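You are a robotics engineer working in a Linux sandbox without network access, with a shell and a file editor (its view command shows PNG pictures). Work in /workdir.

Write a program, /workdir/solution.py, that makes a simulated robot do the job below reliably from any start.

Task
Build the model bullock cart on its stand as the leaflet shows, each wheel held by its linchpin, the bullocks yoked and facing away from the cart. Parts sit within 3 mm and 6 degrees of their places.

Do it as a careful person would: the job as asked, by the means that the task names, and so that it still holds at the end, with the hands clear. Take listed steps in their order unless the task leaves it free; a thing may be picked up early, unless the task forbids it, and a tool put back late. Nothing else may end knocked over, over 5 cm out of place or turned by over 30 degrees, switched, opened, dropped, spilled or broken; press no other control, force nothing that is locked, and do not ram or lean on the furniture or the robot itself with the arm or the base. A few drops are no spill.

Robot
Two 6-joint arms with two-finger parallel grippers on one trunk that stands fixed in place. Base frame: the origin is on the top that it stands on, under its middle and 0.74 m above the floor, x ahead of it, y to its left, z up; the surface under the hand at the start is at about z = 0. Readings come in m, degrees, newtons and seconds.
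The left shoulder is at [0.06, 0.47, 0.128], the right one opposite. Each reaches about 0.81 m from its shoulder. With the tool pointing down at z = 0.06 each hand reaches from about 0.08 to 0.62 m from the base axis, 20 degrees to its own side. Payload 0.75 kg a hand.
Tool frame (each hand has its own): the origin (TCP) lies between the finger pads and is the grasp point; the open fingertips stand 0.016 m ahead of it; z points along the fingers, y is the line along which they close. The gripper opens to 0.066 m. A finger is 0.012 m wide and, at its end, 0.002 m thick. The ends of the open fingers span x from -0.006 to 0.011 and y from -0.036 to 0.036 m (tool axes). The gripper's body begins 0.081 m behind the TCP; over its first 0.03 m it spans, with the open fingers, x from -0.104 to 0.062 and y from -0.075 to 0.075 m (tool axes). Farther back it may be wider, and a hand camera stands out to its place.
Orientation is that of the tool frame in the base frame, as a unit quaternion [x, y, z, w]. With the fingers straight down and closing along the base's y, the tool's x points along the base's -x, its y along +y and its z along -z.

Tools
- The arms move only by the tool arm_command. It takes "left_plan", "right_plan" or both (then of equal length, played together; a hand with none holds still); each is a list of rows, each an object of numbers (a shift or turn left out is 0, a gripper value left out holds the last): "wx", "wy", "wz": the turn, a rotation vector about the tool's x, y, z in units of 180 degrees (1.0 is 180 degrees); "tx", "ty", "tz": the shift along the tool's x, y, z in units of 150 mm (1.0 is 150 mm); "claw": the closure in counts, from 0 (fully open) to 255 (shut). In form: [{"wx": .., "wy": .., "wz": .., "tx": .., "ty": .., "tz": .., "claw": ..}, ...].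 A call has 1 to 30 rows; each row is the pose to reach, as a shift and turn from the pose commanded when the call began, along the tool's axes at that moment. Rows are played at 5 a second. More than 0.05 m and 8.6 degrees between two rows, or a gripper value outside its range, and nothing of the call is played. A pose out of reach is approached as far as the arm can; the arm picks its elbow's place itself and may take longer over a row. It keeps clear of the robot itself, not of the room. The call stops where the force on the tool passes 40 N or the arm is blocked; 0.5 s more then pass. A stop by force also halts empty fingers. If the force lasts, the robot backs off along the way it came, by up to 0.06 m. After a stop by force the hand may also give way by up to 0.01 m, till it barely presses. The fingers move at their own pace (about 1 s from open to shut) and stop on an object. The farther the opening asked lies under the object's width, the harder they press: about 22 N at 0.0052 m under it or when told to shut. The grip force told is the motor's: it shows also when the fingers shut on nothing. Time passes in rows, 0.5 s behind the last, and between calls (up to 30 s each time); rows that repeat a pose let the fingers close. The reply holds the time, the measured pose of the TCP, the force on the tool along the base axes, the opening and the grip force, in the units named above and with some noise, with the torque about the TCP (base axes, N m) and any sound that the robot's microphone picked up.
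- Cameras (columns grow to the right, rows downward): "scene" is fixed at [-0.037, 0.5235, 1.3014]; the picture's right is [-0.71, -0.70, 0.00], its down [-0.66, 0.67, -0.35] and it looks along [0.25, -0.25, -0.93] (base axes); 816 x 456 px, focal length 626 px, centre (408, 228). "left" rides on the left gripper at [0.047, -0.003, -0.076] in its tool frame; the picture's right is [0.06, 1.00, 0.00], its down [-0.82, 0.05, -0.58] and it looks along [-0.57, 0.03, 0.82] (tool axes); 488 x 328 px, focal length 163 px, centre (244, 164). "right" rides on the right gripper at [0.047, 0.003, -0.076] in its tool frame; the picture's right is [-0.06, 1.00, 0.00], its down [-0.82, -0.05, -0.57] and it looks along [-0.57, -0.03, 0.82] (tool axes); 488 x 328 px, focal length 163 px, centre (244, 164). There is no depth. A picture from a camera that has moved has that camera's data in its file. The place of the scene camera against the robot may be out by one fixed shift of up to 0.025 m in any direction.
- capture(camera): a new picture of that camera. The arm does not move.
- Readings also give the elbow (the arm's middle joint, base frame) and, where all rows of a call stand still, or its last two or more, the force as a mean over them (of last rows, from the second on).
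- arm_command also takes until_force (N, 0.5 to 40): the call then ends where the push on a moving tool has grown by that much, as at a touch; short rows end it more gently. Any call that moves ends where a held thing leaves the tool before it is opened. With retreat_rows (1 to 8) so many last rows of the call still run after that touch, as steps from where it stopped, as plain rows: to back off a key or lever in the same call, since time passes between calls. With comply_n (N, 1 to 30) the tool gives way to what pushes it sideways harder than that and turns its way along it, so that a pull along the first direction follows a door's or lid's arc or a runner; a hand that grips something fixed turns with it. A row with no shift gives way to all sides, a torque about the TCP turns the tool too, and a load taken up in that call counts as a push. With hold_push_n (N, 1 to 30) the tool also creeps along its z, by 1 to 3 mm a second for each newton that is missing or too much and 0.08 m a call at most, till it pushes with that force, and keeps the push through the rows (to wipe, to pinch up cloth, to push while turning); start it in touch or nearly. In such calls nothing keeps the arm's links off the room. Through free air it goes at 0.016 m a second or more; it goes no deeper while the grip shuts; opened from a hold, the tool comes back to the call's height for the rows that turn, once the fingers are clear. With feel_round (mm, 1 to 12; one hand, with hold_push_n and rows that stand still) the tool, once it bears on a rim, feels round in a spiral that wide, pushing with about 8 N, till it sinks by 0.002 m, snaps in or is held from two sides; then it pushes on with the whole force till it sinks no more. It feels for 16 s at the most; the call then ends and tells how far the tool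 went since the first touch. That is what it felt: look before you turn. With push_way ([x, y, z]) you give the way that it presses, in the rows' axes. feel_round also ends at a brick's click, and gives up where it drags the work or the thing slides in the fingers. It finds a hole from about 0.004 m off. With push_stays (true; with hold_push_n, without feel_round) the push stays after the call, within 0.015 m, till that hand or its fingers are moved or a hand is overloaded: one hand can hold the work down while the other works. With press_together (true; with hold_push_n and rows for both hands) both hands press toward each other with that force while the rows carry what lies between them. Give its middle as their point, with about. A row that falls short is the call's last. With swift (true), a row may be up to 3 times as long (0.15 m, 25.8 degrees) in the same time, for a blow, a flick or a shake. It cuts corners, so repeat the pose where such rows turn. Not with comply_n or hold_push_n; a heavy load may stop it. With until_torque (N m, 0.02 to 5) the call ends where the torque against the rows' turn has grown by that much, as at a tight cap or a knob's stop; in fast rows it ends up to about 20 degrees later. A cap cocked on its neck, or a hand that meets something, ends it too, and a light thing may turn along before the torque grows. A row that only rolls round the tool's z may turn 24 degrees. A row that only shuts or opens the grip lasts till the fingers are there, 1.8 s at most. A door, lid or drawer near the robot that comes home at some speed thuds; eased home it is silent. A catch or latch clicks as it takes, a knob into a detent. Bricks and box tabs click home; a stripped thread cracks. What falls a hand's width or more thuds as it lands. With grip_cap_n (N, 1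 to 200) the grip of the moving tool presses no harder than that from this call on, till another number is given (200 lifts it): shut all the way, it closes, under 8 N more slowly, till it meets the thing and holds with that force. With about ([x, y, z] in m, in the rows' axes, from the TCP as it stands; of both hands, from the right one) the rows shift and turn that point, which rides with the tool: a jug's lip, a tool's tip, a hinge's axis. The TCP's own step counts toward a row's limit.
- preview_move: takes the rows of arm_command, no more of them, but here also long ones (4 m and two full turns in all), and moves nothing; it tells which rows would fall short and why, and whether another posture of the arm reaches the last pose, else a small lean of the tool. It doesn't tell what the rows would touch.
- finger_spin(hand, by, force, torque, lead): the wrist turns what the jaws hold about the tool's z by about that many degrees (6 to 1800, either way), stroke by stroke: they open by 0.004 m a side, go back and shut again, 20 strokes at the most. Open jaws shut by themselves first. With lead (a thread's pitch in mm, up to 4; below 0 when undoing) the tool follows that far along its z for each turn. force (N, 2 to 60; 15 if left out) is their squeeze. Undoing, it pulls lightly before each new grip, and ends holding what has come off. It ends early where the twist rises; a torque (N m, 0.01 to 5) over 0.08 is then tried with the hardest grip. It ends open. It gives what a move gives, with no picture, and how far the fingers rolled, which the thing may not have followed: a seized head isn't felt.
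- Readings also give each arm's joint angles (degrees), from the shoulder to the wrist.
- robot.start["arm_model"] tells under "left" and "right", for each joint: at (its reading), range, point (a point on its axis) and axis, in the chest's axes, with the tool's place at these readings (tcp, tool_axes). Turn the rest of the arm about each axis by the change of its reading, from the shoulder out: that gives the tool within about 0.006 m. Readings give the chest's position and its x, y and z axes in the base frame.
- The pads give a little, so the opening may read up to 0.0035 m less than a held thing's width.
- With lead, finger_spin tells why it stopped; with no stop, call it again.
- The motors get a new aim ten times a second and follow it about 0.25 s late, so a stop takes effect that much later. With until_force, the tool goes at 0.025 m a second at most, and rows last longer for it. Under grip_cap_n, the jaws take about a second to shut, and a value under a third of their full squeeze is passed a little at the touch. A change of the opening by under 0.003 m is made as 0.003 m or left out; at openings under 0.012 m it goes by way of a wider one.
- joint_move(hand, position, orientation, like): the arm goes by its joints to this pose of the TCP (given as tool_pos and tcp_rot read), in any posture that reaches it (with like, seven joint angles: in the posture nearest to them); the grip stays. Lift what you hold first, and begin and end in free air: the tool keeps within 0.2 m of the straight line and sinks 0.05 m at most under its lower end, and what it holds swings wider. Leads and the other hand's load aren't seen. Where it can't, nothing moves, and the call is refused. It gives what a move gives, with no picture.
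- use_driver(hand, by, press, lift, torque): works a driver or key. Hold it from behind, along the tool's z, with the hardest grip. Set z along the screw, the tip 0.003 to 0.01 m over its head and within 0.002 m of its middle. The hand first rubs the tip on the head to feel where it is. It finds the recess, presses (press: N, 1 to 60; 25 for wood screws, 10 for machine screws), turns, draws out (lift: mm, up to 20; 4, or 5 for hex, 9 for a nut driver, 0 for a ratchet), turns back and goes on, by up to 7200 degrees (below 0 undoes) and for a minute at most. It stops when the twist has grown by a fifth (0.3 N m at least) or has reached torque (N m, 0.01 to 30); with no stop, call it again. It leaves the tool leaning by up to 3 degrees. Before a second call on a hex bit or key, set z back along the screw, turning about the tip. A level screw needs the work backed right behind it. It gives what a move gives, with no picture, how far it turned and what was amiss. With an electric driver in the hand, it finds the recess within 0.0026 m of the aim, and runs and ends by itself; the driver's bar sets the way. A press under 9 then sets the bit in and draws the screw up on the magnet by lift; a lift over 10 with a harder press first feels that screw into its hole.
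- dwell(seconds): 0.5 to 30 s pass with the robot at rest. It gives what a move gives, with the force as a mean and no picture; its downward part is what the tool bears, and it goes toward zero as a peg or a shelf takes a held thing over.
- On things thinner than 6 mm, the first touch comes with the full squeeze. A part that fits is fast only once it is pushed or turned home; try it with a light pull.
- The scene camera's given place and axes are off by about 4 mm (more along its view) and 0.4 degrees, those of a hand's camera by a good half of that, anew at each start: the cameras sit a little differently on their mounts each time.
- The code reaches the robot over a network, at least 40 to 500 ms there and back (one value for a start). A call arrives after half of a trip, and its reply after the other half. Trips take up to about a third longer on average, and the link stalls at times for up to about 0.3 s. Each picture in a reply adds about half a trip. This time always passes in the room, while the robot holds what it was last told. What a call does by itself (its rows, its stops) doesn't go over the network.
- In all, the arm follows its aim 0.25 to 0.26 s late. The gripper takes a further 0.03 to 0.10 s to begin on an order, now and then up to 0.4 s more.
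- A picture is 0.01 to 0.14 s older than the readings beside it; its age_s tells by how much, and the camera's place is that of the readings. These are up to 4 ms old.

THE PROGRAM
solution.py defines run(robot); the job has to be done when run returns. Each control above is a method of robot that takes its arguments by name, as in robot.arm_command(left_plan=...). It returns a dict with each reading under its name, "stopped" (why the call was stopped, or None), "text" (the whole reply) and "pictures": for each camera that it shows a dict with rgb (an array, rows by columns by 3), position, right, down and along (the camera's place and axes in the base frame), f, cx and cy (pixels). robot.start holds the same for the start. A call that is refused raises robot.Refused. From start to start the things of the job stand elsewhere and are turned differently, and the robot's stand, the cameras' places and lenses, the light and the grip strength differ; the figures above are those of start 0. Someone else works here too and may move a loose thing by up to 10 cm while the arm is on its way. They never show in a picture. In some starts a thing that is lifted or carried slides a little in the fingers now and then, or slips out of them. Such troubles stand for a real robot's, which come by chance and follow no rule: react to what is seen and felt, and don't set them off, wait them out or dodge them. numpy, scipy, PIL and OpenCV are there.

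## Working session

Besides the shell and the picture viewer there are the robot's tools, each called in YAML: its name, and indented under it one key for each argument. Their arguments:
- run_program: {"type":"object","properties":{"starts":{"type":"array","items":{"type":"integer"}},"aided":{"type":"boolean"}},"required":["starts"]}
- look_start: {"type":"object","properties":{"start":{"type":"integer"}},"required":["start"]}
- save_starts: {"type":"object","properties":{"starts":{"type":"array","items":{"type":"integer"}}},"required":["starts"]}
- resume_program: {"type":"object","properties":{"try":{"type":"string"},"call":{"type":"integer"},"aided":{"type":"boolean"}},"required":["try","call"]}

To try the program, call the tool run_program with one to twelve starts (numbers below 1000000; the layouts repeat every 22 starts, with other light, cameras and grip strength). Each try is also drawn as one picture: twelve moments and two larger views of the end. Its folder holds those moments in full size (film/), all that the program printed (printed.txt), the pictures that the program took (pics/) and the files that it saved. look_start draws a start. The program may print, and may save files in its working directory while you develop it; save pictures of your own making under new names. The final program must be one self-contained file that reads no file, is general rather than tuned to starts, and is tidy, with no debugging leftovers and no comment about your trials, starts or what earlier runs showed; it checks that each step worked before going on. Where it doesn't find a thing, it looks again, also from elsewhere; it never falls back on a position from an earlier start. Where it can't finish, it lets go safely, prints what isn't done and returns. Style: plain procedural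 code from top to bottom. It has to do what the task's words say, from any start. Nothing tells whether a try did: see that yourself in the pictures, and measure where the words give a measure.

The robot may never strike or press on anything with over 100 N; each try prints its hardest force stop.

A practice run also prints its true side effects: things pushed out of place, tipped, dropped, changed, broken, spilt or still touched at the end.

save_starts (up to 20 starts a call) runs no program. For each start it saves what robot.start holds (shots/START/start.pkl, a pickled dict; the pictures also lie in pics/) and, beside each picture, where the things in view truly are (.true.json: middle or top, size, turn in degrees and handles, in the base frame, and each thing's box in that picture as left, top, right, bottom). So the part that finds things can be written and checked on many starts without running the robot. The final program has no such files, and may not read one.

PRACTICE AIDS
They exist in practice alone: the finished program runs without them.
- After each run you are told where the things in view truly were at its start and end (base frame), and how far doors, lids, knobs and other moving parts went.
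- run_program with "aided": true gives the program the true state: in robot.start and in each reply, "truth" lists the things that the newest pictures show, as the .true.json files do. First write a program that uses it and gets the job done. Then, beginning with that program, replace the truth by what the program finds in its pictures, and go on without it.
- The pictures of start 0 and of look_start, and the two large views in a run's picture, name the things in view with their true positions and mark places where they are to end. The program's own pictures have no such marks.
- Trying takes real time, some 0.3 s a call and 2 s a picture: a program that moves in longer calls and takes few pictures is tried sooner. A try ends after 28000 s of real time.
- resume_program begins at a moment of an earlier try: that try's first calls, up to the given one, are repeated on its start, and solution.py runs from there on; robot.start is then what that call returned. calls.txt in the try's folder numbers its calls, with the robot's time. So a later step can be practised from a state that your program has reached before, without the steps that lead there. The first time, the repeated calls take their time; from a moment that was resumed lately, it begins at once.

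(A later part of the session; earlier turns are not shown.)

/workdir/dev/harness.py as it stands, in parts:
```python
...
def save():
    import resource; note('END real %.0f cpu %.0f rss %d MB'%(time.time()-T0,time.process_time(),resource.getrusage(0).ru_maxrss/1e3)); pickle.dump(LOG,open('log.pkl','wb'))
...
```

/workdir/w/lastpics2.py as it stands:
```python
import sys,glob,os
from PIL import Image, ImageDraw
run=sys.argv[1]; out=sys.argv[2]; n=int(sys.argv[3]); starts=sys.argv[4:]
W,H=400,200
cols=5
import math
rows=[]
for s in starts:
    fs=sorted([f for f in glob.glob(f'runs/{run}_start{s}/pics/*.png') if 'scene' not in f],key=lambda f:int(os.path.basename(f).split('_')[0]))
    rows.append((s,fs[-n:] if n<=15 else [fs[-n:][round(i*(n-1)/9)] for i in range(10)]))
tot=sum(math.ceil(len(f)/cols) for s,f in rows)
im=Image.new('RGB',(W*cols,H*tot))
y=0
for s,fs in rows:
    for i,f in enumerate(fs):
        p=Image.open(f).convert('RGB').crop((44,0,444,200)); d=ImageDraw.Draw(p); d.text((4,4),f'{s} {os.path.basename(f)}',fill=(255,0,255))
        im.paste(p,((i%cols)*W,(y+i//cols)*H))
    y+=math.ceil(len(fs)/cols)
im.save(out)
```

```bash
cd /workdir; python3 w/lastpics2.py 109 /tmp/lp1.png 15 218; cat src/p8y_stuck.py; grep -n "askew" src/*.py
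```

```text
# ---------------------------------------------------------------- freeing a linchpin that is stuck in its board
# A pin that is driven into the wood beside the holes cannot be pulled: the board comes with it. It does give way
# along the board, so it is tipped first. Then it either works its way up while the board is held down, and can be
# plucked, or it topples further, and can be pressed flat.

BOARD_TOP = 14 * MM
PIN_HOLES = np.array([(-80, 20), (-80, 80), (80, -20), (80, -80)]) * MM
WHEEL_SLOT = np.array([58, 1]) * MM


def tilt_of(pin):
    return np.arccos(np.clip(place_of(pin)[2, 2], -1, 1))


def height_of(pin, board):
    return relative(board, pin)[0][2, 3]


def board_holding(part):
    """The board in whose wood a part is stuck, if it is."""
    for board in world.landmarks[1:]:
        tip = relative(board, part)[0][:3, 3]
        buried = (abs(tip) < (0.145, 0.13, BOARD_TOP - 2 * MM)).all() and tilt_of(part) < 75 * DEG
        in_hole = tilt_of(part) < 12 * DEG and norm(PIN_HOLES - tip[:2], axis=1).min() < 8 * MM
        in_slot = (abs(abs(tip[:2]) - WHEEL_SLOT) < (40 * MM, 7 * MM)).all()
        if part.form is PIN and buried and not in_hole and not in_slot:
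            return board
    return None


def foot_of(pin, board):
    """A frame on the board under a pin's collar, with x along the board as the pin leans or else ahead."""
    top, pose = place_of(board) @ frame(BOARD_TOP * Z), place_of(pin)
    along = top[:3, 0] * np.sign(top[:3, 0] @ (pose[:3, 2] + 0.25 * X))
    return frame(np.r_[apply(pose, COLLAR)[:2], top[2, 3]], np.c_[along, np.cross(Z, along), Z])


def back_off(arm, gap):
    """Opens the fingers and draws them back, also if a knock should stop them."""
    for _ in range(3):
        if play(arm, [command_for(arm, readings_for(arm, place_of(arm) @ frame(-30 * MM * Z)))] * 3, gap):
            return


def hover_at(pin, board, tools, gap):
    """Brings a hand, along its fingers, to the best of some poses in the frame of a pin's foot."""
    def tool(out):
        return foot_of(pin, board) @ tools[choice] @ frame(-out * MM * Z)

    scene, way = obstacles(pin), -(foot_of(pin, board) @ tools[0])[:3, 2] * 25 * MM
    costs = np.array([reach_costs(arm, scene, foot_of(pin, board) @ tools, gap, way) for arm in world.arms])
    if np.isinf(costs.min()):
        raise Setback("no room to work the %s loose" % pin.name)
    side, choice = np.unravel_index(costs.argmin(), costs.shape)
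    arm = world.arms[side]
    park(arm.other)
    set_gap(arm, max(gap, 12 * MM))
    travel(arm, tool(36))
    settle(arm, line_between(arm, tool(36), tool(26)), FINGERTIPS, 0.6, 1.5 * MM, 3)
    if look(arm, pin) is False:
        raise Setback("the %s is not where it was" % pin.name)
    set_gap(arm, gap)
    settle(arm, line_between(arm, tool(20), tool(0)), FINGERTIPS, 0.8, 0.7 * MM, 4)
    note("# hover", choice, costs[side], to_twist(inv(tool(0)) @ place_of(arm)) * U6)
    return arm


def bear_down(arm, way, force):
    """Moves the hand on along a way in short steps, until it pushes down with some force."""
    step = readings_for(arm, frame(unit(way) * MM) @ place_of(arm)) - arm.joints
    for _ in range(round(norm(way) / MM)):
        if arm.push > force or not play(arm, [arm.command + step] * 2):
            break
    probe("down")  # dev


def roll_over(pin, board):
    """Takes the head loosely between the fingers, rolls it along the board and lets go, all in one short stroke."""
    wide, snug = 21 * MM, 12.3 * MM
    astride = frame(np.array([6.5, 0, 2.5]) * MM) @ turn(Y, 18 * DEG) @ frame(-wide / 2 * X)
    arm = hover_at(pin, board, [astride @ tool for tool in fingers_at((0, 0, 0), X)], wide)
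    pivot = foot_of(pin, board) @ frame(2.75 * MM * X)
    tools = [pivot @ turn(Y, angle * DEG) @ inv(pivot) @ place_of(arm) for angle in (0, 0, 7, 14, 21, 27, 27, 27)]
    tools += [frame(3 * MM * Z) @ tools[-1] @ frame(-back * MM * Z) for back in (0, 8, 20, 30)]
    line = np.array([readings_for(arm, tool) for tool in tools])
    path = command_for(arm, line, np.outer([1] * 8 + [0] * 4, np.sign(line[7] - line[0])))
    reply = world.robot.arm_command(**plan_for(arm, path, [snug] * 8 + [wide] * 4))
    take_readings(reply)
    renew_command(arm)
    if reply["stopped"]:
        back_off(arm, wide)
    world.robot.dwell(seconds=5)


def creep(arm, height):
    """Raises the hand very slowly. Gives the upward force on it at the end."""
    follow(arm, line_between(arm, place_of(arm), frame(height * Z) @ place_of(arm), 0.12 * MM))
    probe("creep")  # dev
    return arm.push


def pluck(arm, pin, board, unladen):
    """Pinches a pin that has nearly come out and pulls on it. The weight tells whether the board stays behind."""
    set_gap(arm, arm.gap, 2)
    set_gap(arm, 0)
    probe("shut", unladen)  # dev
    start = place_of(arm)
    if np.mean([creep(arm, 3 * MM) for _ in range(3)][1:]) > unladen - 2.2:
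        shift(arm, 25 * MM * Z)
        lay_in_slot(arm, pin, board)
    else:
        follow(arm, line_between(arm, place_of(arm), start, 0.3 * MM))
        set_gap(arm, 15 * MM)


def lay_in_slot(arm, pin, board):
    """Lets a pin down from the fingertips into an empty wheel slot, where it cannot roll away."""
    def tool(height):
        tools = place_of(board) @ frame(slot) @ fingers_at((0, 0, height), Y)
        return tools[strain(arm, tools).argmin()]

    slot = np.r_[WHEEL_SLOT * np.sign(relative(board, pin)[0][1, 3]), BOARD_TOP]
    pin.pose, pin.known = place_of(board) @ frame(slot), False
    disturb(board, 3)
    try:
        for height in (90, 30):
            travel(arm, tool(height))
            look(arm, board)
        settle(arm, line_between(arm, tool(25), tool(13)), FINGERTIPS, 0.3, 0.8 * MM, 4)
        probe("over")  # dev
        follow(arm, line_between(arm, tool(13), tool(3), 3 * MM))
        probe("lowered")  # dev
    finally:
        set_gap(arm, 15 * MM)


def draw_out(pin, board):
    """Holds the board down to either side of a leaning pin for as long as that works its way up, then takes it."""
    arm = hover_at(pin, board, fingers_at((9, 0, 3), Y), 26 * MM)
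    unladen = np.mean([creep(arm, 3 * MM) for _ in range(3)][1:])
    shift(arm, -8 * MM * Z)
    bear_down(arm, -14 * MM * Z, 15)
    heights = [height_of(pin, board)]
    while len(heights) < 5 or heights[-1] > heights[-4] + 0.7 * MM:
        world.robot.dwell(seconds=5)
        disturb(pin, 1.5)
        seen = look(arm, pin)
        probe("hold", bool(seen), relative(board, pin)[0][:3, 3] / MM, tilt_of(pin) / DEG)  # dev
        heights.append(height_of(pin, board) * bool(seen))
    checkpoint("risen")
    if heights[-1] > 8 * MM and tilt_of(pin) < 40 * DEG:
        pluck(arm, pin, board, unladen)
    shift(arm, 35 * MM * Z)


def press_flat(pin, board):
    """Presses on the head of a pin that has toppled, with the groove between the fingertips."""
    arm = hover_at(pin, board, fingers_at((15, 1.2 * (-1) ** pin.efforts, 22), Y), 3 * MM)
    bear_down(arm, foot_of(pin, board)[:3, :3] @ (-5 * MM, 0, -14 * MM), 25)
    set_gap(arm, 20 * MM)
    shift(arm, 35 * MM * Z)


def work_loose(pin, board):
    """Takes the next step in freeing a pin, and finds it again."""
    pin.efforts += 1
    if pin.efforts > 25:
        raise Defeat("the %s is stuck fast in its board" % pin.name)
    note("# stuck", relative(board, pin)[0][:3, 3] / MM, tilt_of(pin) / DEG)
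    axes = frame(axes=foot_of(pin, board)[:3, :3])
    tipped = [axes @ turn(Y, tilt * DEG) for tilt in (15, 27, 39, 49, 57)]
    tipped = [frame((BOARD_TOP + 5.8 * MM - SUPPORT) * Z) @ pose @ frame(-PIN.middle) for pose in tipped]
    for part in world.parts:
        if part.form is PIN:
            part.rests = resting_poses(PIN, part.twins, part.kind.rests) + tipped
    load_up(board, pin)
    try:
        (roll_over if tilt_of(pin) < 13 * DEG else draw_out if tilt_of(pin) < 40 * DEG else press_flat)(pin, board)
    finally:
        probe("off")  # dev
        disturb(board, 3)
        pin.known, world.knocks = False, 0
    confirm(pin)
    probe("found", middle_of(pin) / MM, tilt_of(pin) / DEG)  # dev
src/p7_planning.py:79:    part.done, part.askew = False, False
src/p7_planning.py:219:    """The costs of a grip on each twin; with some freedom also askew, and with more from any side and opened less.
src/p7_planning.py:223:    askew, twins = min(12 * DEG, 4 * MM / grip.width), np.tile(part.twins, (1 + 12 * freedom, 1, 1))
src/p7_planning.py:224:    ranges = np.array([0, 0, 0, askew, 8 * DEG, askew]) * freedom
src/p7_planning.py:233:    costs = vary(costs + norm(twists / (6 * MM, 1, 3 * MM, askew, 1, askew), axis=1), part)
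src/p7_planning.py:293:        stroke, askew = heading[:3, 0] * length, abs(np.sin(2 * np.arccos(heading[:3, 0] @ pose[:3, 2])))
src/p7_planning.py:298:            found.append((heart, stroke, length / (30 * MM) + 3 * askew - gain))
src/p8_actions.py:292:    part.askew = part.done and part.form is PIN and not straighten(part)
src/p9_job.py:84:    left = [part.name for part in world.parts if part.askew or not part.done]
```

View /tmp/lp1.png

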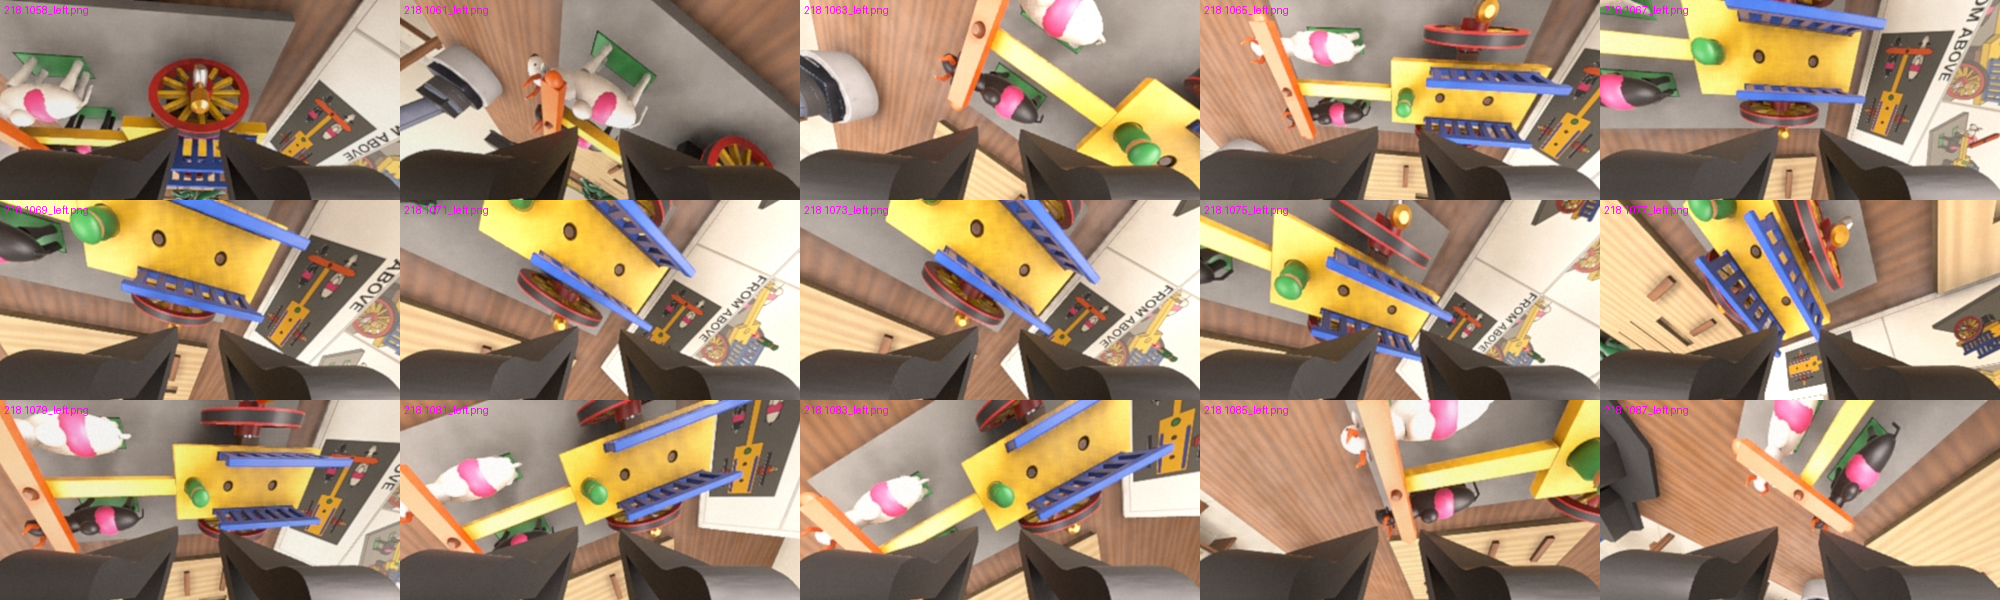

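```bash
cd /workdir; sed -n 255,300p src/p8_actions.py; grep -n "def is_seated" -A22 src/*.py | cut -d- -f3- ; awk '{print $1,$2,$4}' runs/109_start212/calls.txt | grep -n dwell | awk '{printf "%s(%s) ",$1,$2}' | cut -c1-3000; cat w/until.sh w/full.sh
```

```text
def push_home(arm, part, line, watcher):
    """Moves a part along a line, and on into its seat for as long as it follows. Gives how far out it stays."""
    before = min(misfit(part)[0], part.depth)
    for overshoot in (0, 1, 2, 2):
        follow(arm, line)
        jog(part)
        watch(arm, 0.4, watcher)
        out = misfit(part)[0]
        note("entered", np.array(misfit(part)) * U6[1:4], "hand", to_twist(inv(tool_for(part, 0)) @ place_of(arm)) * U6)
        if out < 1.5 * MM or out > before - 1.3 * MM and (part.way[2] or out > part.depth / 2):
            break
        before, end = out, 0.5 * MM if part.way[2] else -overshoot * MM
        line = line_between(arm, place_of(arm), tool_for(part, end), 2.5 * MM)
    return out


def put_in_seat(part):
    put(part, part.seat if part.form is PIN else nearest_seat(part), spread(0.25, 0.6), part.base)
    disturb(part, 1 if part.form is PIN else 0.4)


def check(part, seen=None):
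    """Looks at a part until it is clear whether it sits in its place. No single view decides against it."""
    ayes = noes = 0
    for _ in range(7):
        if seen and is_seated(part):
            ayes += 1
            if ayes > noes and vagueness(part, part.base, [part.form.middle]) < (0.45 + 0.15 * ayes) * MM:
                break
        elif seen is not None:
            noes += 1
            if noes > ayes + 1:
                break
            put_in_seat(part)
        seen = inspect(part)
        note("inspected", seen, np.array(misfit(part)) * U6[1:4], vagueness(part, part.base, [part.form.middle]) / MM)
    part.done = ayes > noes and is_seated(part)
    part.askew = part.done and part.form is PIN and not straighten(part)


def rest_on_base(part):
    """Lets a part ride with its base, allowing for it to sink the rest of the way."""
    sink = np.r_[part.way * misfit(part)[0], 0, 0, 0]
    attach(part, part.base)
    if part.form is PIN:
        put_in_seat(part)
src/p7_planning.py:132:def is_seated(part):
    out, across, angle = misfit(part)
    if part.form is PIN:
        return bool(abs(out) < 2.4 * MM and across < 3.5 * MM and angle < 14 * DEG)
    off = max(abs(out), across, 1.2 * abs(off_centre(part)))
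    return bool(off < 2.4 * MM and angle < max(4.8 * DEG, 3 * MM / part.form.radius))


def is_threaded(part):
    """Whether a wheel is on its axle or the yoke on its peg, though not quite in place."""
    out, across, _ = misfit(part)
    return part.form in (WHEEL, YOKE) and abs(out) < part.depth - 3 * MM and across < 4 * MM


# ---------------------------------------------------------------- planning

STAND_OFF, LET_GO, PASS_COST, AWKWARD = 18 * MM, 7 * MM, 2.5, 12


def crowding(clear, least):
    """A cost for balls that are close to something; infinite if one is closer than least."""
    nearest = clear.min(-1)
    cost = np.log1p(np.exp(-np.maximum(clear, 0) / (1.5 * MM)).sum(-1) / 4) + np.clip(2 - nearest / MM, 0, 2)
163:163(340.2) 189:189(396.7) 191:191(402.7) 193:193(408.9) 195:195(414.9) 221:221(472.9) 223:223(479.1) 225:225(485.1) 227:227(491.2) 252:252(544.1) 254:254(550.1) 256:256(556.1) 258:258(562.0) 287:287(623.8) 289:289(629.8) 291:291(635.8) 293:293(641.7) 319:319(696.0) 321:321(702.0) 323:323(708.0) 325:325(713.9) 352:352(769.8) 354:354(775.8) 356:356(781.7) 358:358(787.7) 385:385(843.5) 387:387(849.7) 389:389(855.6) 391:391(861.6) 420:420(921.8) 422:422(928.1) 424:424(934.0) 426:426(940.0) 453:453(997.0) 455:455(1003.3) 457:457(1009.2) 459:459(1015.2) 488:488(1075.0) 490:490(1081.3) 492:492(1087.3) 494:494(1093.2) 522:522(1152.8) 524:524(1159.6) 526:526(1165.6) 528:528(1171.5) 559:559(1237.8) 561:561(1244.1) 563:563(1250.0) 565:565(1256.0) 594:594(1320.8) 596:596(1327.1) 598:598(1333.1) 600:600(1339.1) 631:631(1406.5) 633:633(1412.5) 635:635(1418.5) 637:637(1424.4) 665:665(1486.9) 667:667(1493.2) 669:669(1499.4) 671:671(1505.4) 700:700(1567.3) 702:702(1573.8) 704:704(1579.7) 706:706(1585.7) 735:735(1649.7) 737:737(1656.0) 739:739(1662.0) 741:741(1667.9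) 769:769(1728.2) 771:771(1734.8) 773:773(1740.7) 775:775(1746.7) 804:804(1810.2) 806:806(1816.7) 808:808(1822.7) 810:810(1828.7) 838:838(1887.2) 840:840(1893.6) 842:842(1899.5) 844:844(1905.7) 872:872(1965.2) 874:874(1971.5) 876:876(1977.4) 878:878(1983.4) 903:903(2038.7) 905:905(2045.0) 907:907(2051.2) 909:909(2057.2) 937:937(2118.9) 939:939(2125.1) 941:941(2131.2) 943:943(2137.2) 970:970(2192.9) 972:972(2199.2) 974:974(2205.4) 976:976(2211.3) 
# until.sh run call tag : resume wrapper that stops at a checkpoint tag; a later survey is a real one
cat > /workdir/solution.py <<F
import sys; sys.path.insert(0,'/workdir/dev')
from harness import *
def run(robot):
  _ck=lib.checkpoint; _sv=lib.survey
  def ck(tag=''):
      _ck(tag); lib.survey=_sv
      if '$3' and '$3' in tag: raise SystemExit
  lib.checkpoint=ck
  try: resume(robot,'$1',$2)
  except SystemExit: pass
  finally: save()
F
cat > /workdir/solution.py <<F
import sys; sys.path.insert(0,'/workdir/dev')
from harness import *
def run(robot):
  _ck=lib.checkpoint
  def ck(tag=''):
      _ck(tag)
      if Rob.calls>${1:-2200}: print('DEV CAP'); raise SystemExit
  lib.checkpoint=ck
  try: lib.run(Rob(robot))
  except SystemExit: pass
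  finally: save()
F
```

```bash
cd /workdir; cat dev/harness.py | cut -c1-260
```

```text
"""development only: logging, truth"""
from lib import *
import lib,os
LOG=[]; T0=time.time(); NPIC=[0]; TRUTH={}
np.set_printoptions(precision=2,suppress=True,linewidth=200)
OUT=open('notes.txt','w') if os.getcwd().startswith('/workdir/runs') else sys.stdout
def note(*a):
    OUT.write(f'[{Rob.calls}] '+' '.join(f'{x:.2f}' if isinstance(x,float) else str(x) for x in a)+'\n'); OUT.flush()
def say(*a): note(*a); print(f'[{Rob.calls}]',*[f'{x:.2f}' if isinstance(x,float) else x for x in a])
class Rob:
    calls=0
    def __init__(s,robot): s.r=robot; s.start=robot.start; s.Refused=robot.Refused; s.keep(robot.start); s.last=robot.start
    def keep(s,r):
        if r.get('truth'):
            s.truth=r['truth']
            for t in r['truth']: TRUTH.setdefault(t['name'],[]).append(t)
    def __getattr__(s,n):
        if n.startswith('__'): raise AttributeError(n)
        def f(**kw):
            r=getattr(s.r,n)(**kw); Rob.calls+=1; s.keep(r)
            if n!='capture': s.last=r
            if r.get('stopped') or 'out of reach' in r.get('text',''): note('!!',n,r.get('stopped'),' '.join(l for l in r['text'].split('\n') if not l.startswith(('left_','right_','chest')))[:400])
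            return r
        return f
def state():
    return dict(span=world.span,uneven=None,doubt=world.doubt.copy(),bodies={b.name:dict(pose=b.pose.copy(),parent=b.parent and b.parent.name,known=b.known,**({k:np.copy(getattr(b,k)) for k in('joints','offsets','lag','command','gap')} if b.side else {}),
        held=b.held.name if b.side and b.held else None,extra={k:v for k,v in vars(b).items() if k in('done','tries','misses','goal')}) for b in world.bodies})
def restore(S):
    world.doubt=S['doubt'].copy(); world.span=S.get('span',(-1,1)); world.uneven=S.get('uneven') or cKDTree([(9,9)]); N={b.name:b for b in world.bodies}
    for n,d in S['bodies'].items():
        b=N[{'left board':'first board','right board':'second board'}.get(n,n)]; b.pose=d['pose'].copy(); b.parent=N.get(d['parent']); b.known=d['known']; vars(b).update(d.get('extra',{}))
        if b.side:
            for k in('joints','offsets','lag','command'): setattr(b,k,d[k].copy())
            b.gap=float(d['gap']); b.form=hand_shape(b.gap); b.held=N.get(d['held'])
def checkpoint(tag=''):
    pickle.dump(dict(state(),uneven=getattr(world,'uneven',None)),open(f'cp{Rob.calls}.pkl','wb')); note('CHECKPOINT',Rob.calls,tag,'real %.0f'%(time.time()-T0))
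_take=lib.take_picture
def take_picture(arm):
    p=_take(arm); p.n=len(LOG)
    with open('rgb.bin','ab') as f: f.write(p.rgb.astype(np.uint8).tobytes())
    LOG.append(dict(call=Rob.calls,side=arm.side,f=p.f,centre=p.centre,state=state(),fits=[],truth=getattr(world.robot,'truth',None)))
    return p
def log_try(b,g,ev): pass
lib.log_try=log_try
def log_fit(p,body,fit,good,extra=0):
    if fit: fit.extra=extra
    if not hasattr(p,'n'): return
    if fit:
        LOG[p.n]['fits'].append(Record(name=body.name,uv=fit.edges.uv.astype(np.float32),good=fit.edges.good,ok=good,text=f'{body.name} n{fit.count} s{fit.support:.2f} m{fit.merit:.2f} e{fit.evidence:.1f} x{getattr(fit,"surprise",0):.0f}'+(' WIDE' if np.any(ge
        if (body not in world.landmarks and not getattr(body,'done',0) and not body.side) or (not good and fit.count>60) or (good and np.any(fit.extra)): note(f' pic{p.n}',p.arm.side[0],LOG[p.n]['fits'][-1].text,'' if good else 'REJECT')
    elif body not in world.landmarks and not getattr(body,'done',0) and not body.side: note(f' pic{p.n}',p.arm.side[0],body.name,'not in view')
def save():
    import resource; note('END real %.0f cpu %.0f rss %d MB'%(time.time()-T0,time.process_time(),resource.getrusage(0).ru_maxrss/1e3)); pickle.dump(LOG,open('log.pkl','wb'))
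lib.note=note; lib.log_fit=log_fit; lib.take_picture=take_picture
def Rz(d): return turn(Z,d*DEG)
def truth_pose(t):
    n=t['name']; c=np.array(t['centre']); y=t.get('yaw',0); up=t.get('tilt',0)<45; f=t.get('foot_top_z',[0])[0]
    at=lambda R,mid:frame(c-R[:3,:3]@np.array(mid)*MM)@R
    if n=='cart stand': return frame(c*[1,1,0])@Rz(y-90)
    if 'board' in n: return frame(c*[1,1,0])@Rz(y+90)
    if n=='cart leaflet': return frame((c[0]-.0965,c[1],0))@Rz(y+90)
    if n=='cart wheel': return at(Rz(y)@turn(X,np.pi/2) if not up else Rz(y),(0,0,0))
    if n=='brass linchpin': return at(Rz(y) if up else Rz(y)@turn(X,np.pi/2),(0,0,18.5))
    if 'doll' in n: return at(Rz(y),(0,0,20.7))
    if 'bullock' in n: return at(Rz(y-90),(10,0,42.7))
    if n=='cart bed': return at(Rz(y-90),(-9.5,0,13))
    if 'rail' in n: return at(Rz(y+90),(0,0,21.5))
    if 'yoke' in n: return at(Rz(y+90),(0,0,5))
lib.say=say; lib.checkpoint=checkpoint
NAMES={'cart stand':['stand'],'cart wheel board':['first board'],'cart body board':['second board'],'cart leaflet':['leaflet'],'cart wheel':['left wheel','right wheel'],'brass linchpin':['left linchpin','right linchpin'],'white toy bullock':['white bullock'],'
def init_truth():
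    B={b.name:b for b in world.things}
    for n,T in TRUTH.items():
        for t in sorted(T,key=lambda t:t['centre'][1]):
            free=[B[k] for k in NAMES.get(n,[]) if not B[k].known]
            if free and not any(B[k].known and norm(middle_of(B[k])-t['centre'])<.015 for k in NAMES[n]):
                b=free[0]; put(b,truth_pose(t),spread((2,2,.3),(.05,.05,1)) if b in world.landmarks else spread(1.5,1.5))
def calib():
    init_truth()
    for a,pts in zip(world.arms,([(.33,.2,.02),(.35,.42,.02),(.22,.55,.02),(.2,.36,.02),(.35,.1,.02)],[(.35,-.04,.02),(.35,.12,.02),(.3,-.1,.02)])):
        see(take_picture(a),a,0); park(a.other)
        for p in pts:
            V,c=views_of(a,np.array(p),(.22,.3),10,45); travel(a,V[min(5,len(V)-1)]); look(a); init_truth()
        set_gap(a,.02); see(take_picture(a),a,0); set_gap(a,.066)
        note(a.side,a.offsets/DEG,to_twist(inv(MOUNTS[a.side])@a.camera.pose)*U6)
    say('unknown',[b.name for b in world.things if not b.known])
def start_no(): return int(os.getcwd().split('start')[-1])
def survey_truth():
    init_truth()
    for a in world.arms: see(take_picture(a),a,0)
    for a,pts in zip(world.arms,([(.38,.2),(.4,.42),(.22,.55),(.22,.35),(.22,.12)],[(.4,-.02),(.36,-.17),(.22,-.08),(.3,.12)])):
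        park(a.other)
        for p in pts:
            V,c=views_of(a,np.r_[p,.02],(.26,.31),0,35); travel_to_any(a,V[:5]); look(a); init_truth()
        set_gap(a,.02); see(take_picture(a),a,0); set_gap(a,.066)
    say('unknown',[b.name for b in world.things if not b.known])
def resume(robot,run,call):
    """continue lib.run from a checkpoint of an earlier try"""
    def set_up_(r):
        keep=lib.renew_command; lib.renew_command=lambda a:None
        _set_up(Record(start=pickle.load(open('/workdir/shots/0/start.pkl','rb')))); lib.renew_command=keep; world.robot=r
    def survey_():
        restore(pickle.load(open(f'/workdir/runs/{run}/cp{call}.pkl','rb'))); Rob.calls=call
    lib.set_up=set_up_; lib.survey=survey_; lib.run(Rob(robot))
_set_up=lib.set_up

def true_tilt(b):
    T=[t for t in getattr(world.robot,'truth',[]) if b.name in NAMES.get(t['name'],[])]
    if not T: return 'TRUE ?'
    t=min(T,key=lambda t:norm(t['centre']-middle_of(b))); return f"TRUE {t.get('tilt')} {t['centre']}"
lib.true_tilt=true_tilt
def reboot(robot,run,call):
    """state of a checkpoint, without running the job"""
    keep=lib.renew_command; lib.renew_command=lambda a:None
    _set_up(Record(start=pickle.load(open('/workdir/shots/0/start.pkl','rb')))); lib.renew_command=keep; world.robot=Rob(robot); list_things()
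    restore(pickle.load(open(f'/workdir/runs/{run}/cp{call}.pkl','rb'))); Rob.calls=call
    return {b.name:b for b in world.bodies}
def quick(robot,sides=('left',)):
    """calibrate from the truth with a few pictures"""
    set_up(Rob(robot)); list_things(); init_truth(); world.floor=.09
    for a,pts in zip(world.arms,([(.38,.2),(.38,.42),(.25,.55),(.25,.35)],[(.4,-.02),(.36,-.17),(.22,-.08),(.3,.12)])):
        if a.side not in sides: continue
        for gap in (.02,.066): set_gap(a,gap); see(take_picture(a),a,0)
        park(a.other)
        for p in pts:
            V,c=views_of(a,np.r_[p,.02],(.24,.29),0,35); travel_to_any(a,V[:5]); placed_picture(a,None if 0 else a.camera); init_truth()
    world.floor=0
    return {b.name:b for b in world.bodies}
def tr(*names):
    return ' | '.join(f"{t['name'][-8:]} {np.round(np.array(t['centre'])*1e3)} t{t.get('tilt')} y{t.get('yaw')}" for t in world.robot.truth if any(n in t['name'] for n in names))
def drop_test(robot,names,seed=0):
    """let go of some parts in mid-air, once each, to practise finding them again"""
    ch=np.random.default_rng(seed); todo={n:ch.choice(['show','aim']) for n in names}; _show,_aim=lib.show,lib.aim
    def drop(arm,part,phase):
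        if todo.get(part.name)==phase:
            del todo[part.name]; say('TEST DROP',part.name,phase,middle_of(part)/MM); set_gap(arm,.066); lose(arm); shift(arm,Z*.03); raise Loss('dropped')
    def show(arm,part): _show(arm,part); drop(arm,part,'show')
    def aim(arm,part,w): drop(arm,part,'aim'); return _aim(arm,part,w)
    lib.show=show; lib.aim=aim
PROBE=[True]
def probe(tag,*more):
    if not PROBE[0] or not getattr(world.robot,'truth',None): return
    a=world.arms[0]; take_picture(a); r=world.robot.last; f=lambda t:f"{np.round(np.array(t['centre'])*1e3).astype(int)} t{t['tilt']}"
    P=sorted([t for t in world.robot.truth if 'linchpin' in t['name']],key=lambda t:norm(t['centre']-place_of(a)[:3,3])); b=[t for t in world.robot.truth if 'wheel board' in t['name']]
    note(tag,*[np.round(m*1.,1) for m in more],"tip gap %.0f"%(a.gap/MM),"F",np.round(r["left_force"]).astype(int),"pin",f(P[0]) if P else None,"B",*([np.round(np.array(b[0]['centre'])*1e3).astype(int),int(b[0]['yaw'])] if b else []))
lib.probe=probe
```

```bash
cd /workdir; sed -n 150,232p runs/109_start212/calls.txt | awk '{printf "%s:%s ",$1,substr($4,1,4)}'; echo; ls runs/109_start212/pics | grep png | sort -n | awk -F_ '$1>160 && $1<330' | tr '\n' ' '; for r in runs/*; do if [ -f $r/notes.txt ] && grep -q "# stuck" $r/notes.txt; then echo -n "$r($(grep -c '# stuck' $r/notes.txt)) "; fi; done
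```

```text
150:arm_ 151:join 152:arm_ 153:capt 154:arm_ 155:arm_ 156:arm_ 157:capt 158:arm_ 159:arm_ 160:arm_ 161:arm_ 162:join 163:dwel 164:arm_ 165:capt 166:arm_ 167:capt 168:arm_ 169:capt 170:arm_ 171:capt 172:arm_ 173:arm_ 174:arm_ 175:capt 176:arm_ 177:arm_ 178:arm_ 179:arm_ 180:arm_ 181:arm_ 182:arm_ 183:arm_ 184:arm_ 185:arm_ 186:arm_ 187:arm_ 188:arm_ 189:dwel 190:capt 191:dwel 192:capt 193:dwel 194:capt 195:dwel 196:capt 197:arm_ 198:arm_ 199:capt 200:arm_ 201:capt 202:arm_ 203:capt 204:arm_ 205:capt 206:arm_ 207:arm_ 208:arm_ 209:capt 210:arm_ 211:arm_ 212:arm_ 213:arm_ 214:arm_ 215:arm_ 216:arm_ 217:arm_ 218:arm_ 219:arm_ 220:arm_ 221:dwel 222:capt 223:dwel 224:capt 225:dwel 226:capt 227:dwel 228:capt 229:arm_ 230:arm_ 231:capt 232:arm_ 
161_left.png 164_right.png 165_left.png 167_right.png 168_left.png 172_left.png 173_right.png 179_left.png 184_left.png 193_left.png 195_left.png 197_left.png 199_left.png 203_left.png 220_left.png 222_left.png 225_left.png 227_left.png 230_left.png 232_left.png 234_left.png 236_left.png 241_left.png 255_left.png 258_left.png 260_left.png 262_left.png 265_left.png 267_left.png 269_left.png 271_left.png 276_left.png 289_left.png 291_left.png 293_left.png 296_left.png 299_left.png 301_left.png 303_left.png 305_left.png 309_left.png 327_left.png 329_left.png runs/055_start8(4) runs/059_start14(2) runs/061_start14(1) runs/065_start17(1) runs/066_start21(2) runs/068_start21(3) runs/085_start1(7) runs/086_start1(1) runs/090_start8(2) runs/091_start17(5) runs/092_start14(3) runs/093_start1(2) runs/095_start23(3) runs/095_start39(2) runs/095_start52(2) runs/095_start58(5) runs/095_start65(14) runs/097_start45(3) runs/097_start61(7) runs/097_start74(17) runs/097_start80(3) runs/097_start87(14) runs/106_start102(4) runs/106_start105(3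) runs/106_start109(14) runs/106_start89(3) runs/106_start96(3) runs/106_start97(1) 
```

```bash
cd /workdir; for r in 106_start102 106_start109 097_start74 095_start58; do echo == $r; grep -E "# stuck|\] hold|\] found|\] shut" runs/$r/notes.txt | awk '/# stuck/{printf "\n%s |",$0; h=""} /\] found/{sub(/.*pin/,"pin"); printf " -> %s",$0} /\] hold/{printf " h"} /\] shut/{printf " PLUCK"}' | cut -c1-200; echo; done
cat > /tmp/m.py <<'EOF'
from PIL import Image, ImageDraw
import sys,glob,os
fs=sorted([f for f in glob.glob('/workdir/runs/109_start212/pics/*left.png')],key=lambda f:int(os.path.basename(f).split('_')[0]))
num=lambda f:int(os.path.basename(f).split('_')[0])
sel=[f for f in fs if num(f) in (179,184,193,195,197,199,203,220,222,225,227,230)]+fs[-13:]
im=Image.new('RGB',(5*400,5*260))
for i,f in enumerate(sel[:25]):
    p=Image.open(f).convert('RGB').crop((144,50,344,180)).resize((400,260),Image.LANCZOS); ImageDraw.Draw(p).text((4,4),os.path.basename(f),fill=(255,0,255)); im.paste(p,(i%5*400,i//5*260))
im.save('/tmp/m.png')
EOF
python3 /tmp/m.py
```

```text
== 106_start102

[138] # stuck [-115.49   21.71    1.07] 0.50 | -> pin [221 465  20] t31 B [336 445   7] -89
[157] # stuck [-122.71   22.01    4.59] 29.46 | h h h h -> pin [222 467  20] t38 B [336 447   7] -90
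[204] # stuck [-125.11   21.39    3.33] 38.62 | h h h h -> pin [223 475  20] t46 B [336 451   7] -91
[248] # stuck [-127.29   21.54    5.18] 49.58 | -> pin [219 463  20] t90 B [336 448   7] -91

== 106_start109

[129] # stuck [-124.26   69.49    1.64] 0.55 | -> pin [223 519  20] t23 B [347 449   7] -90
[150] # stuck [-131.11   70.57    2.75] 22.12 | h h h h -> pin [223 519  20] t27 B [347 449   7] -90
[194] # stuck [-127.76   69.24    2.98] 15.89 | h h h h -> pin [222 519  20] t27 B [347 449   7] -90
[236] # stuck [-134.01   70.21    4.01] 27.18 | h h h h -> pin [221 519  20] t27 B [347 449   7] -90
[278] # stuck [-130.54   69.16    4.9 ] 18.29 | h h h h -> pin [221 519  20] t27 B [347 449   7] -90
[324] # stuck [-137.2    69.23    4.05] 32.59 | h h h h -> pin [220 519  20] t27 B [347 449   7] -90
[367] # stuck [-139.06   69.29    2.51] 33.46 | h h h h -> pin [219 519  20] t27 B [347 449   7] -90
[411] # stuck [-136.34   70.33    4.19] 25.95 | h h h h -> pin [218 519  20] t27 B [347 449   7] -90
[453] # stuck [-137.     70.31    3.2 ] 25.61 | h h h h -> pin [218 519  20] t27 B [347 449   7] -90
[497] # stuck [-134.29   69.33    1.89] 18.71 | h h h h -> pin [217 519  20] t27 B [347 449   7] -90
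[541] # stuck [-134.91   67.74    1.61] 18.86 | h h h h -> pin [216 519  20] t27 B [347 449   7] -90
[586] # stuck [-138.8    69.98    2.64] 25.13 | h h h h -> pin [215 519  20] t26 B [347 449   7] -90
[632] # stuck [-136.18   70.06    2.63] 16.20 | h h h h -> pin [215 519  21] t26 B [347 449   7] -90
[677] # stuck [-142.2    69.15    3.67] 26.74 | h h h h h h h PLUCK -> pin [394 445  18] t80 B [349 446   7] -91

== 097_start74

[199] # stuck [-26.37  78.54  -0.77] 0.71 | -> pin [312 526  20] t1 B [338 448   7] -89
[219] # stuck [-26.15  78.97   0.41] 0.40 | -> pin [310 527  20] t2 B [338 449   7] -89
[238] # stuck [-28.2   79.64  -0.5 ] 1.12 | -> pin [311 527  20] t1 B [339 449   7] -90
[258] # stuck [-28.04  78.72   0.17] 0.78 | -> pin [311 529  20] t3 B [339 450   7] -91
[279] # stuck [-30.12  79.44  -0.29] 2.10 | -> pin [311 528  20] t1 B [340 449   7] -91
[300] # stuck [-31.1   79.03   0.43] 0.65 | -> pin [310 528  20] t3 B [343 448   7] -92
[322] # stuck [-35.24  78.2   -0.84] 1.55 | -> pin [309 529  20] t2 B [343 449   7] -92
[342] # stuck [-37.69  78.42   0.29] 1.47 | -> pin [309 529  20] t3 B [345 449   7] -93
[364] # stuck [-40.04  78.42   0.72] 1.28 | -> pin [308 528  20] t1 B [345 448   7] -93
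[383] # stuck [-42.41  78.04  -0.14] 0.51 | -> pin [308 532  20] t1 B [345 451   7] -94
[404] # stuck [-43.64  79.43  -0.26] 0.54 | -> pin [308 534  20] t2 B [346 452   7] -95
[424] # stuck [-44.51  78.83   0.52] 1.70 | -> pin [307 534  20] t2 B [347 452   7] -95
[443] # stuck [-47.19  79.23   0.49] 1.13 | -> pin [308 537  20] t1 B [347 454   7] -96
[463] # stuck [-47.35  78.7    0.51] 0.55 | -> pin [310 538  20] t1 B [348 455   7] -97
[483] # stuck [-48.33  78.37  -0.53] 0.64 | -> pin [311 542  20] t1 B [348 458   7] -98
[502] # stuck [-49.23  78.69   0.31] 0.41 | -> pin [311 543  20] t22 B [348 458   7] -98
[522] # stuck [-56.71  78.22   2.96] 24.90 | h h h h h h h h PLUCK -> pin [415 449  17] t88 B [349 459   7] -99

== 095_start58

[203] # stuck [-115.98   21.92    0.75] 0.62 | -> pin [218 463  20] t24 B [335 444   7] -89
[219] # stuck [-120.81   22.38    3.24] 19.49 | h h h h -> pin [220 466  20] t35 B [335 446   7] -89
[251] # stuck [-125.96   21.92    5.06] 35.84 | h h h h -> pin [219 467  20] t34 B [335 447   7] -89
[282] # stuck [-126.59   21.61    6.35] 34.24 | h h h h -> pin [219 472  20] t40 B [335 449   7] -90
[315] # stuck [-127.52   21.79    4.1 ] 40.23 | -> pin [221 487  20] t90 B [336 454   7] -91
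```

View /tmp/m.png

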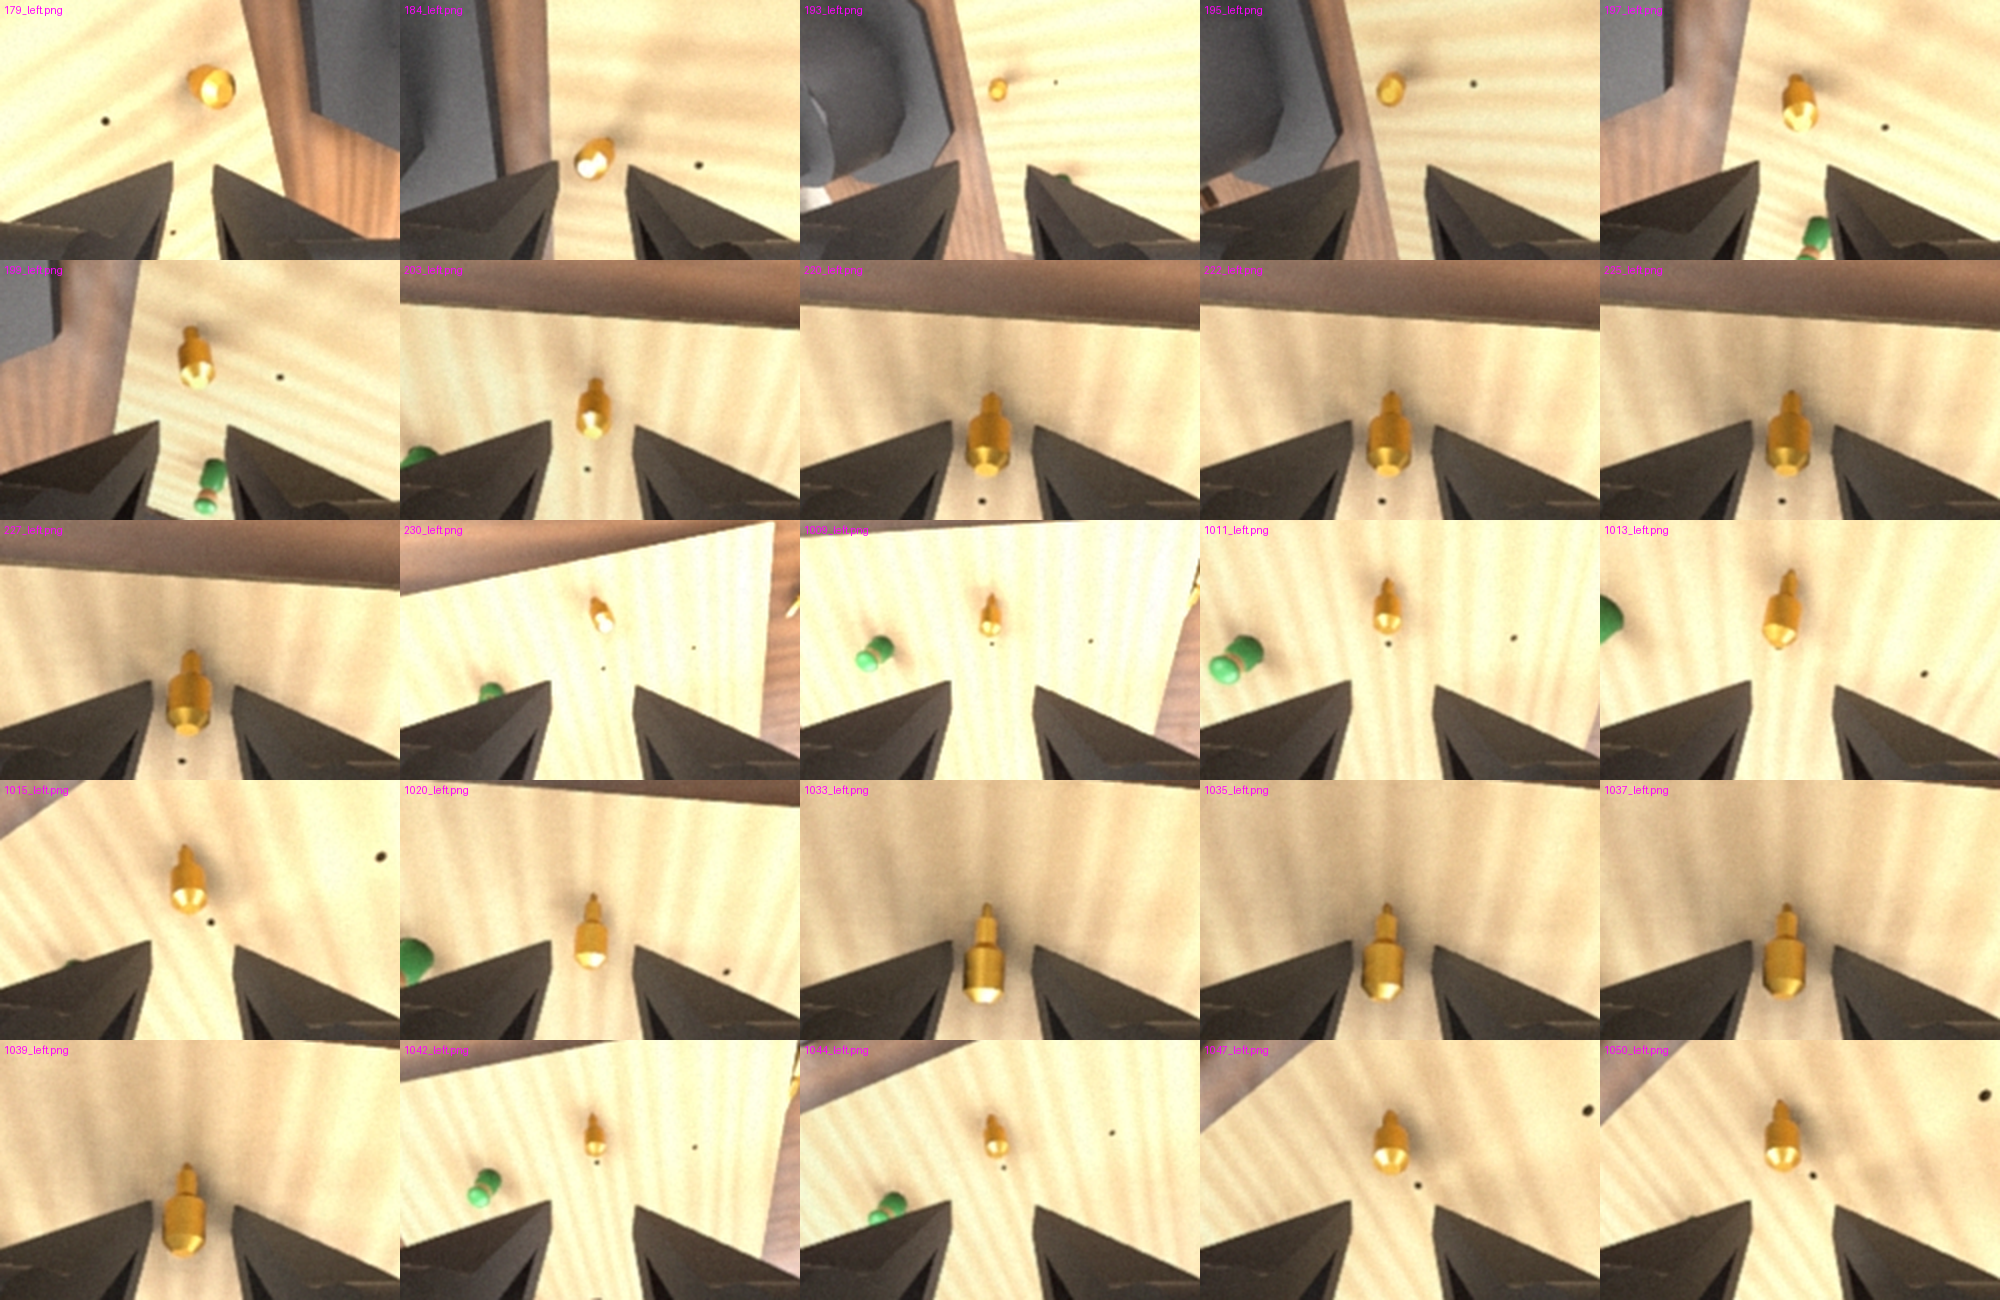

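```bash
cd /workdir; grep -n "def fingers_at" -A8 src/*.py | cut -d- -f3-; grep -n "^COLLAR\|^PIN\b\|^PIN =\|^SUPPORT\|^FINGERTIPS" -A2 src/*.py | cut -c1-200; ls runs/106_start109/cp*.pkl | sed 's/.*cp//; s/.pkl//' | sort -n | head -24 | tr '\n' ' '; echo; grep -A45 "^\[248\] # stuck" runs/106_start102/notes.txt | grep -v " pic" | cut -c1-200 | head -20; grep -n "def inspect" -A22 src/*.py | cut -d- -f3-
```

```text
src/p7_planning.py:18:def fingers_at(point, closing):
    """The two poses of a hand that points down with its fingertips at a point (mm)."""
    return [grip.tool for grip in grips(point, closing, -Z, 0, [0], 0)]


def opening(grip):
    return min(grip.width + grip.spare, FULL_GAP)


src/p2_shapes.py:32:PIN = shape(
src/p2_shapes.py-33-    ("brass", lathe([(0.5, 0), (1.15, 2.2), (1.15, 12.7)])),
src/p2_shapes.py-34-    ("brass", lathe([(2.75, 12.7), (2.75, 19.9)])),
--
src/p6x_search.py:8:SUPPORT = 10 * MM
src/p6x_search.py-9-
src/p6x_search.py-10-
--
src/p8_actions.py:5:FINGERTIPS, COLLAR = np.array([TIP]) * MM, 12.7 * MM * Z
src/p8_actions.py-6-
src/p8_actions.py-7-
50 62 72 92 106 114 127 148 183 192 225 234 267 276 313 322 356 365 400 409 442 451 486 495 
[248] # stuck [-127.29   21.54    5.18] 49.58
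[251] settle 0 1.18 [ 0.13  0.17 -0.07  0.17 -0.12 -0.3 ] [-0.  1.  1.  0. -1.  0.]
[254] settle 0 1.34 [-0.04 -0.1   0.27  0.19 -0.15 -0.74] [-0.  1.  1.  0. -1.  0.]
[255] settle 1 0.66 [-0.01 -0.13  0.15 -0.11 -0.34 -0.41] [-0.  1.  1.  1. -1.  0.]
[255] # hover 0 [0.03  inf] [-0.48 -0.27  0.22  0.05 -0.35 -0.46]
[271] down tip gap 3 F [1 0 5] pin [219 463  20] t90 B [336 448   7] -91
[274] off tip gap 20 F [ 1  0 -6] pin [219 463  20] t90 B [336 448   7] -91
[274] looking for left linchpin
[274] identify left linchpin False [] 
[276] identify left linchpin False [1.06] [217.67 461.85  15.53]
[278] identify left linchpin True [2.14 1.1 ] [217.9  462.48  16.56]
[278] views left left linchpin 45 45 17.28 (np.float64(0.1094036229720252), np.float64(0.16940362297202521))
[281] found [217.6 462.8  18.2] 90.80 tip gap 20 F [1 1 4] pin [219 463  20] t90 B [336 448   7] -91
[281] CHECKPOINT 281 left linchpin real 1613
[281] views left left linchpin 45 45 14.71 (np.float64(0.1094036229720252), np.float64(0.16940362297202521))
[288] plan left linchpin left w 11.50 [ 0.03 -1.   -0.08] 53 8.10 1 [-0.06  0.08 -1.  ]
[292] settle 0 0.33 [-0.2   0.07 -0.1   0.26  0.15 -0.38] [-1.  1.  1.  1. -1. -1.]
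[294] settle 0 0.64 [ 0.11 -0.08  0.14  0.07 -0.16  0.14] [-1.  1.  1.  1. -1. -1.]
[295] at grip [ 0.61  0.27  0.54 -0.11  0.    0.15]
[296] gap 10.40 11.50
src/p6_looking.py:201:def inspect(body):
    """Looks at a body from a good place. Tells whether it was seen."""
    picture = view_of(body)
    return picture and see(picture, body)


def vagueness(body, base, points):
    """The largest standard deviation of some points of a body against a base."""
    slopes = [adjoint(frame(-point))[:3] @ relative(base, body)[1] for point in points]
    return max(np.linalg.eigvalsh(slope @ world.doubt @ slope.T)[-1] for slope in slopes) ** 0.5
```

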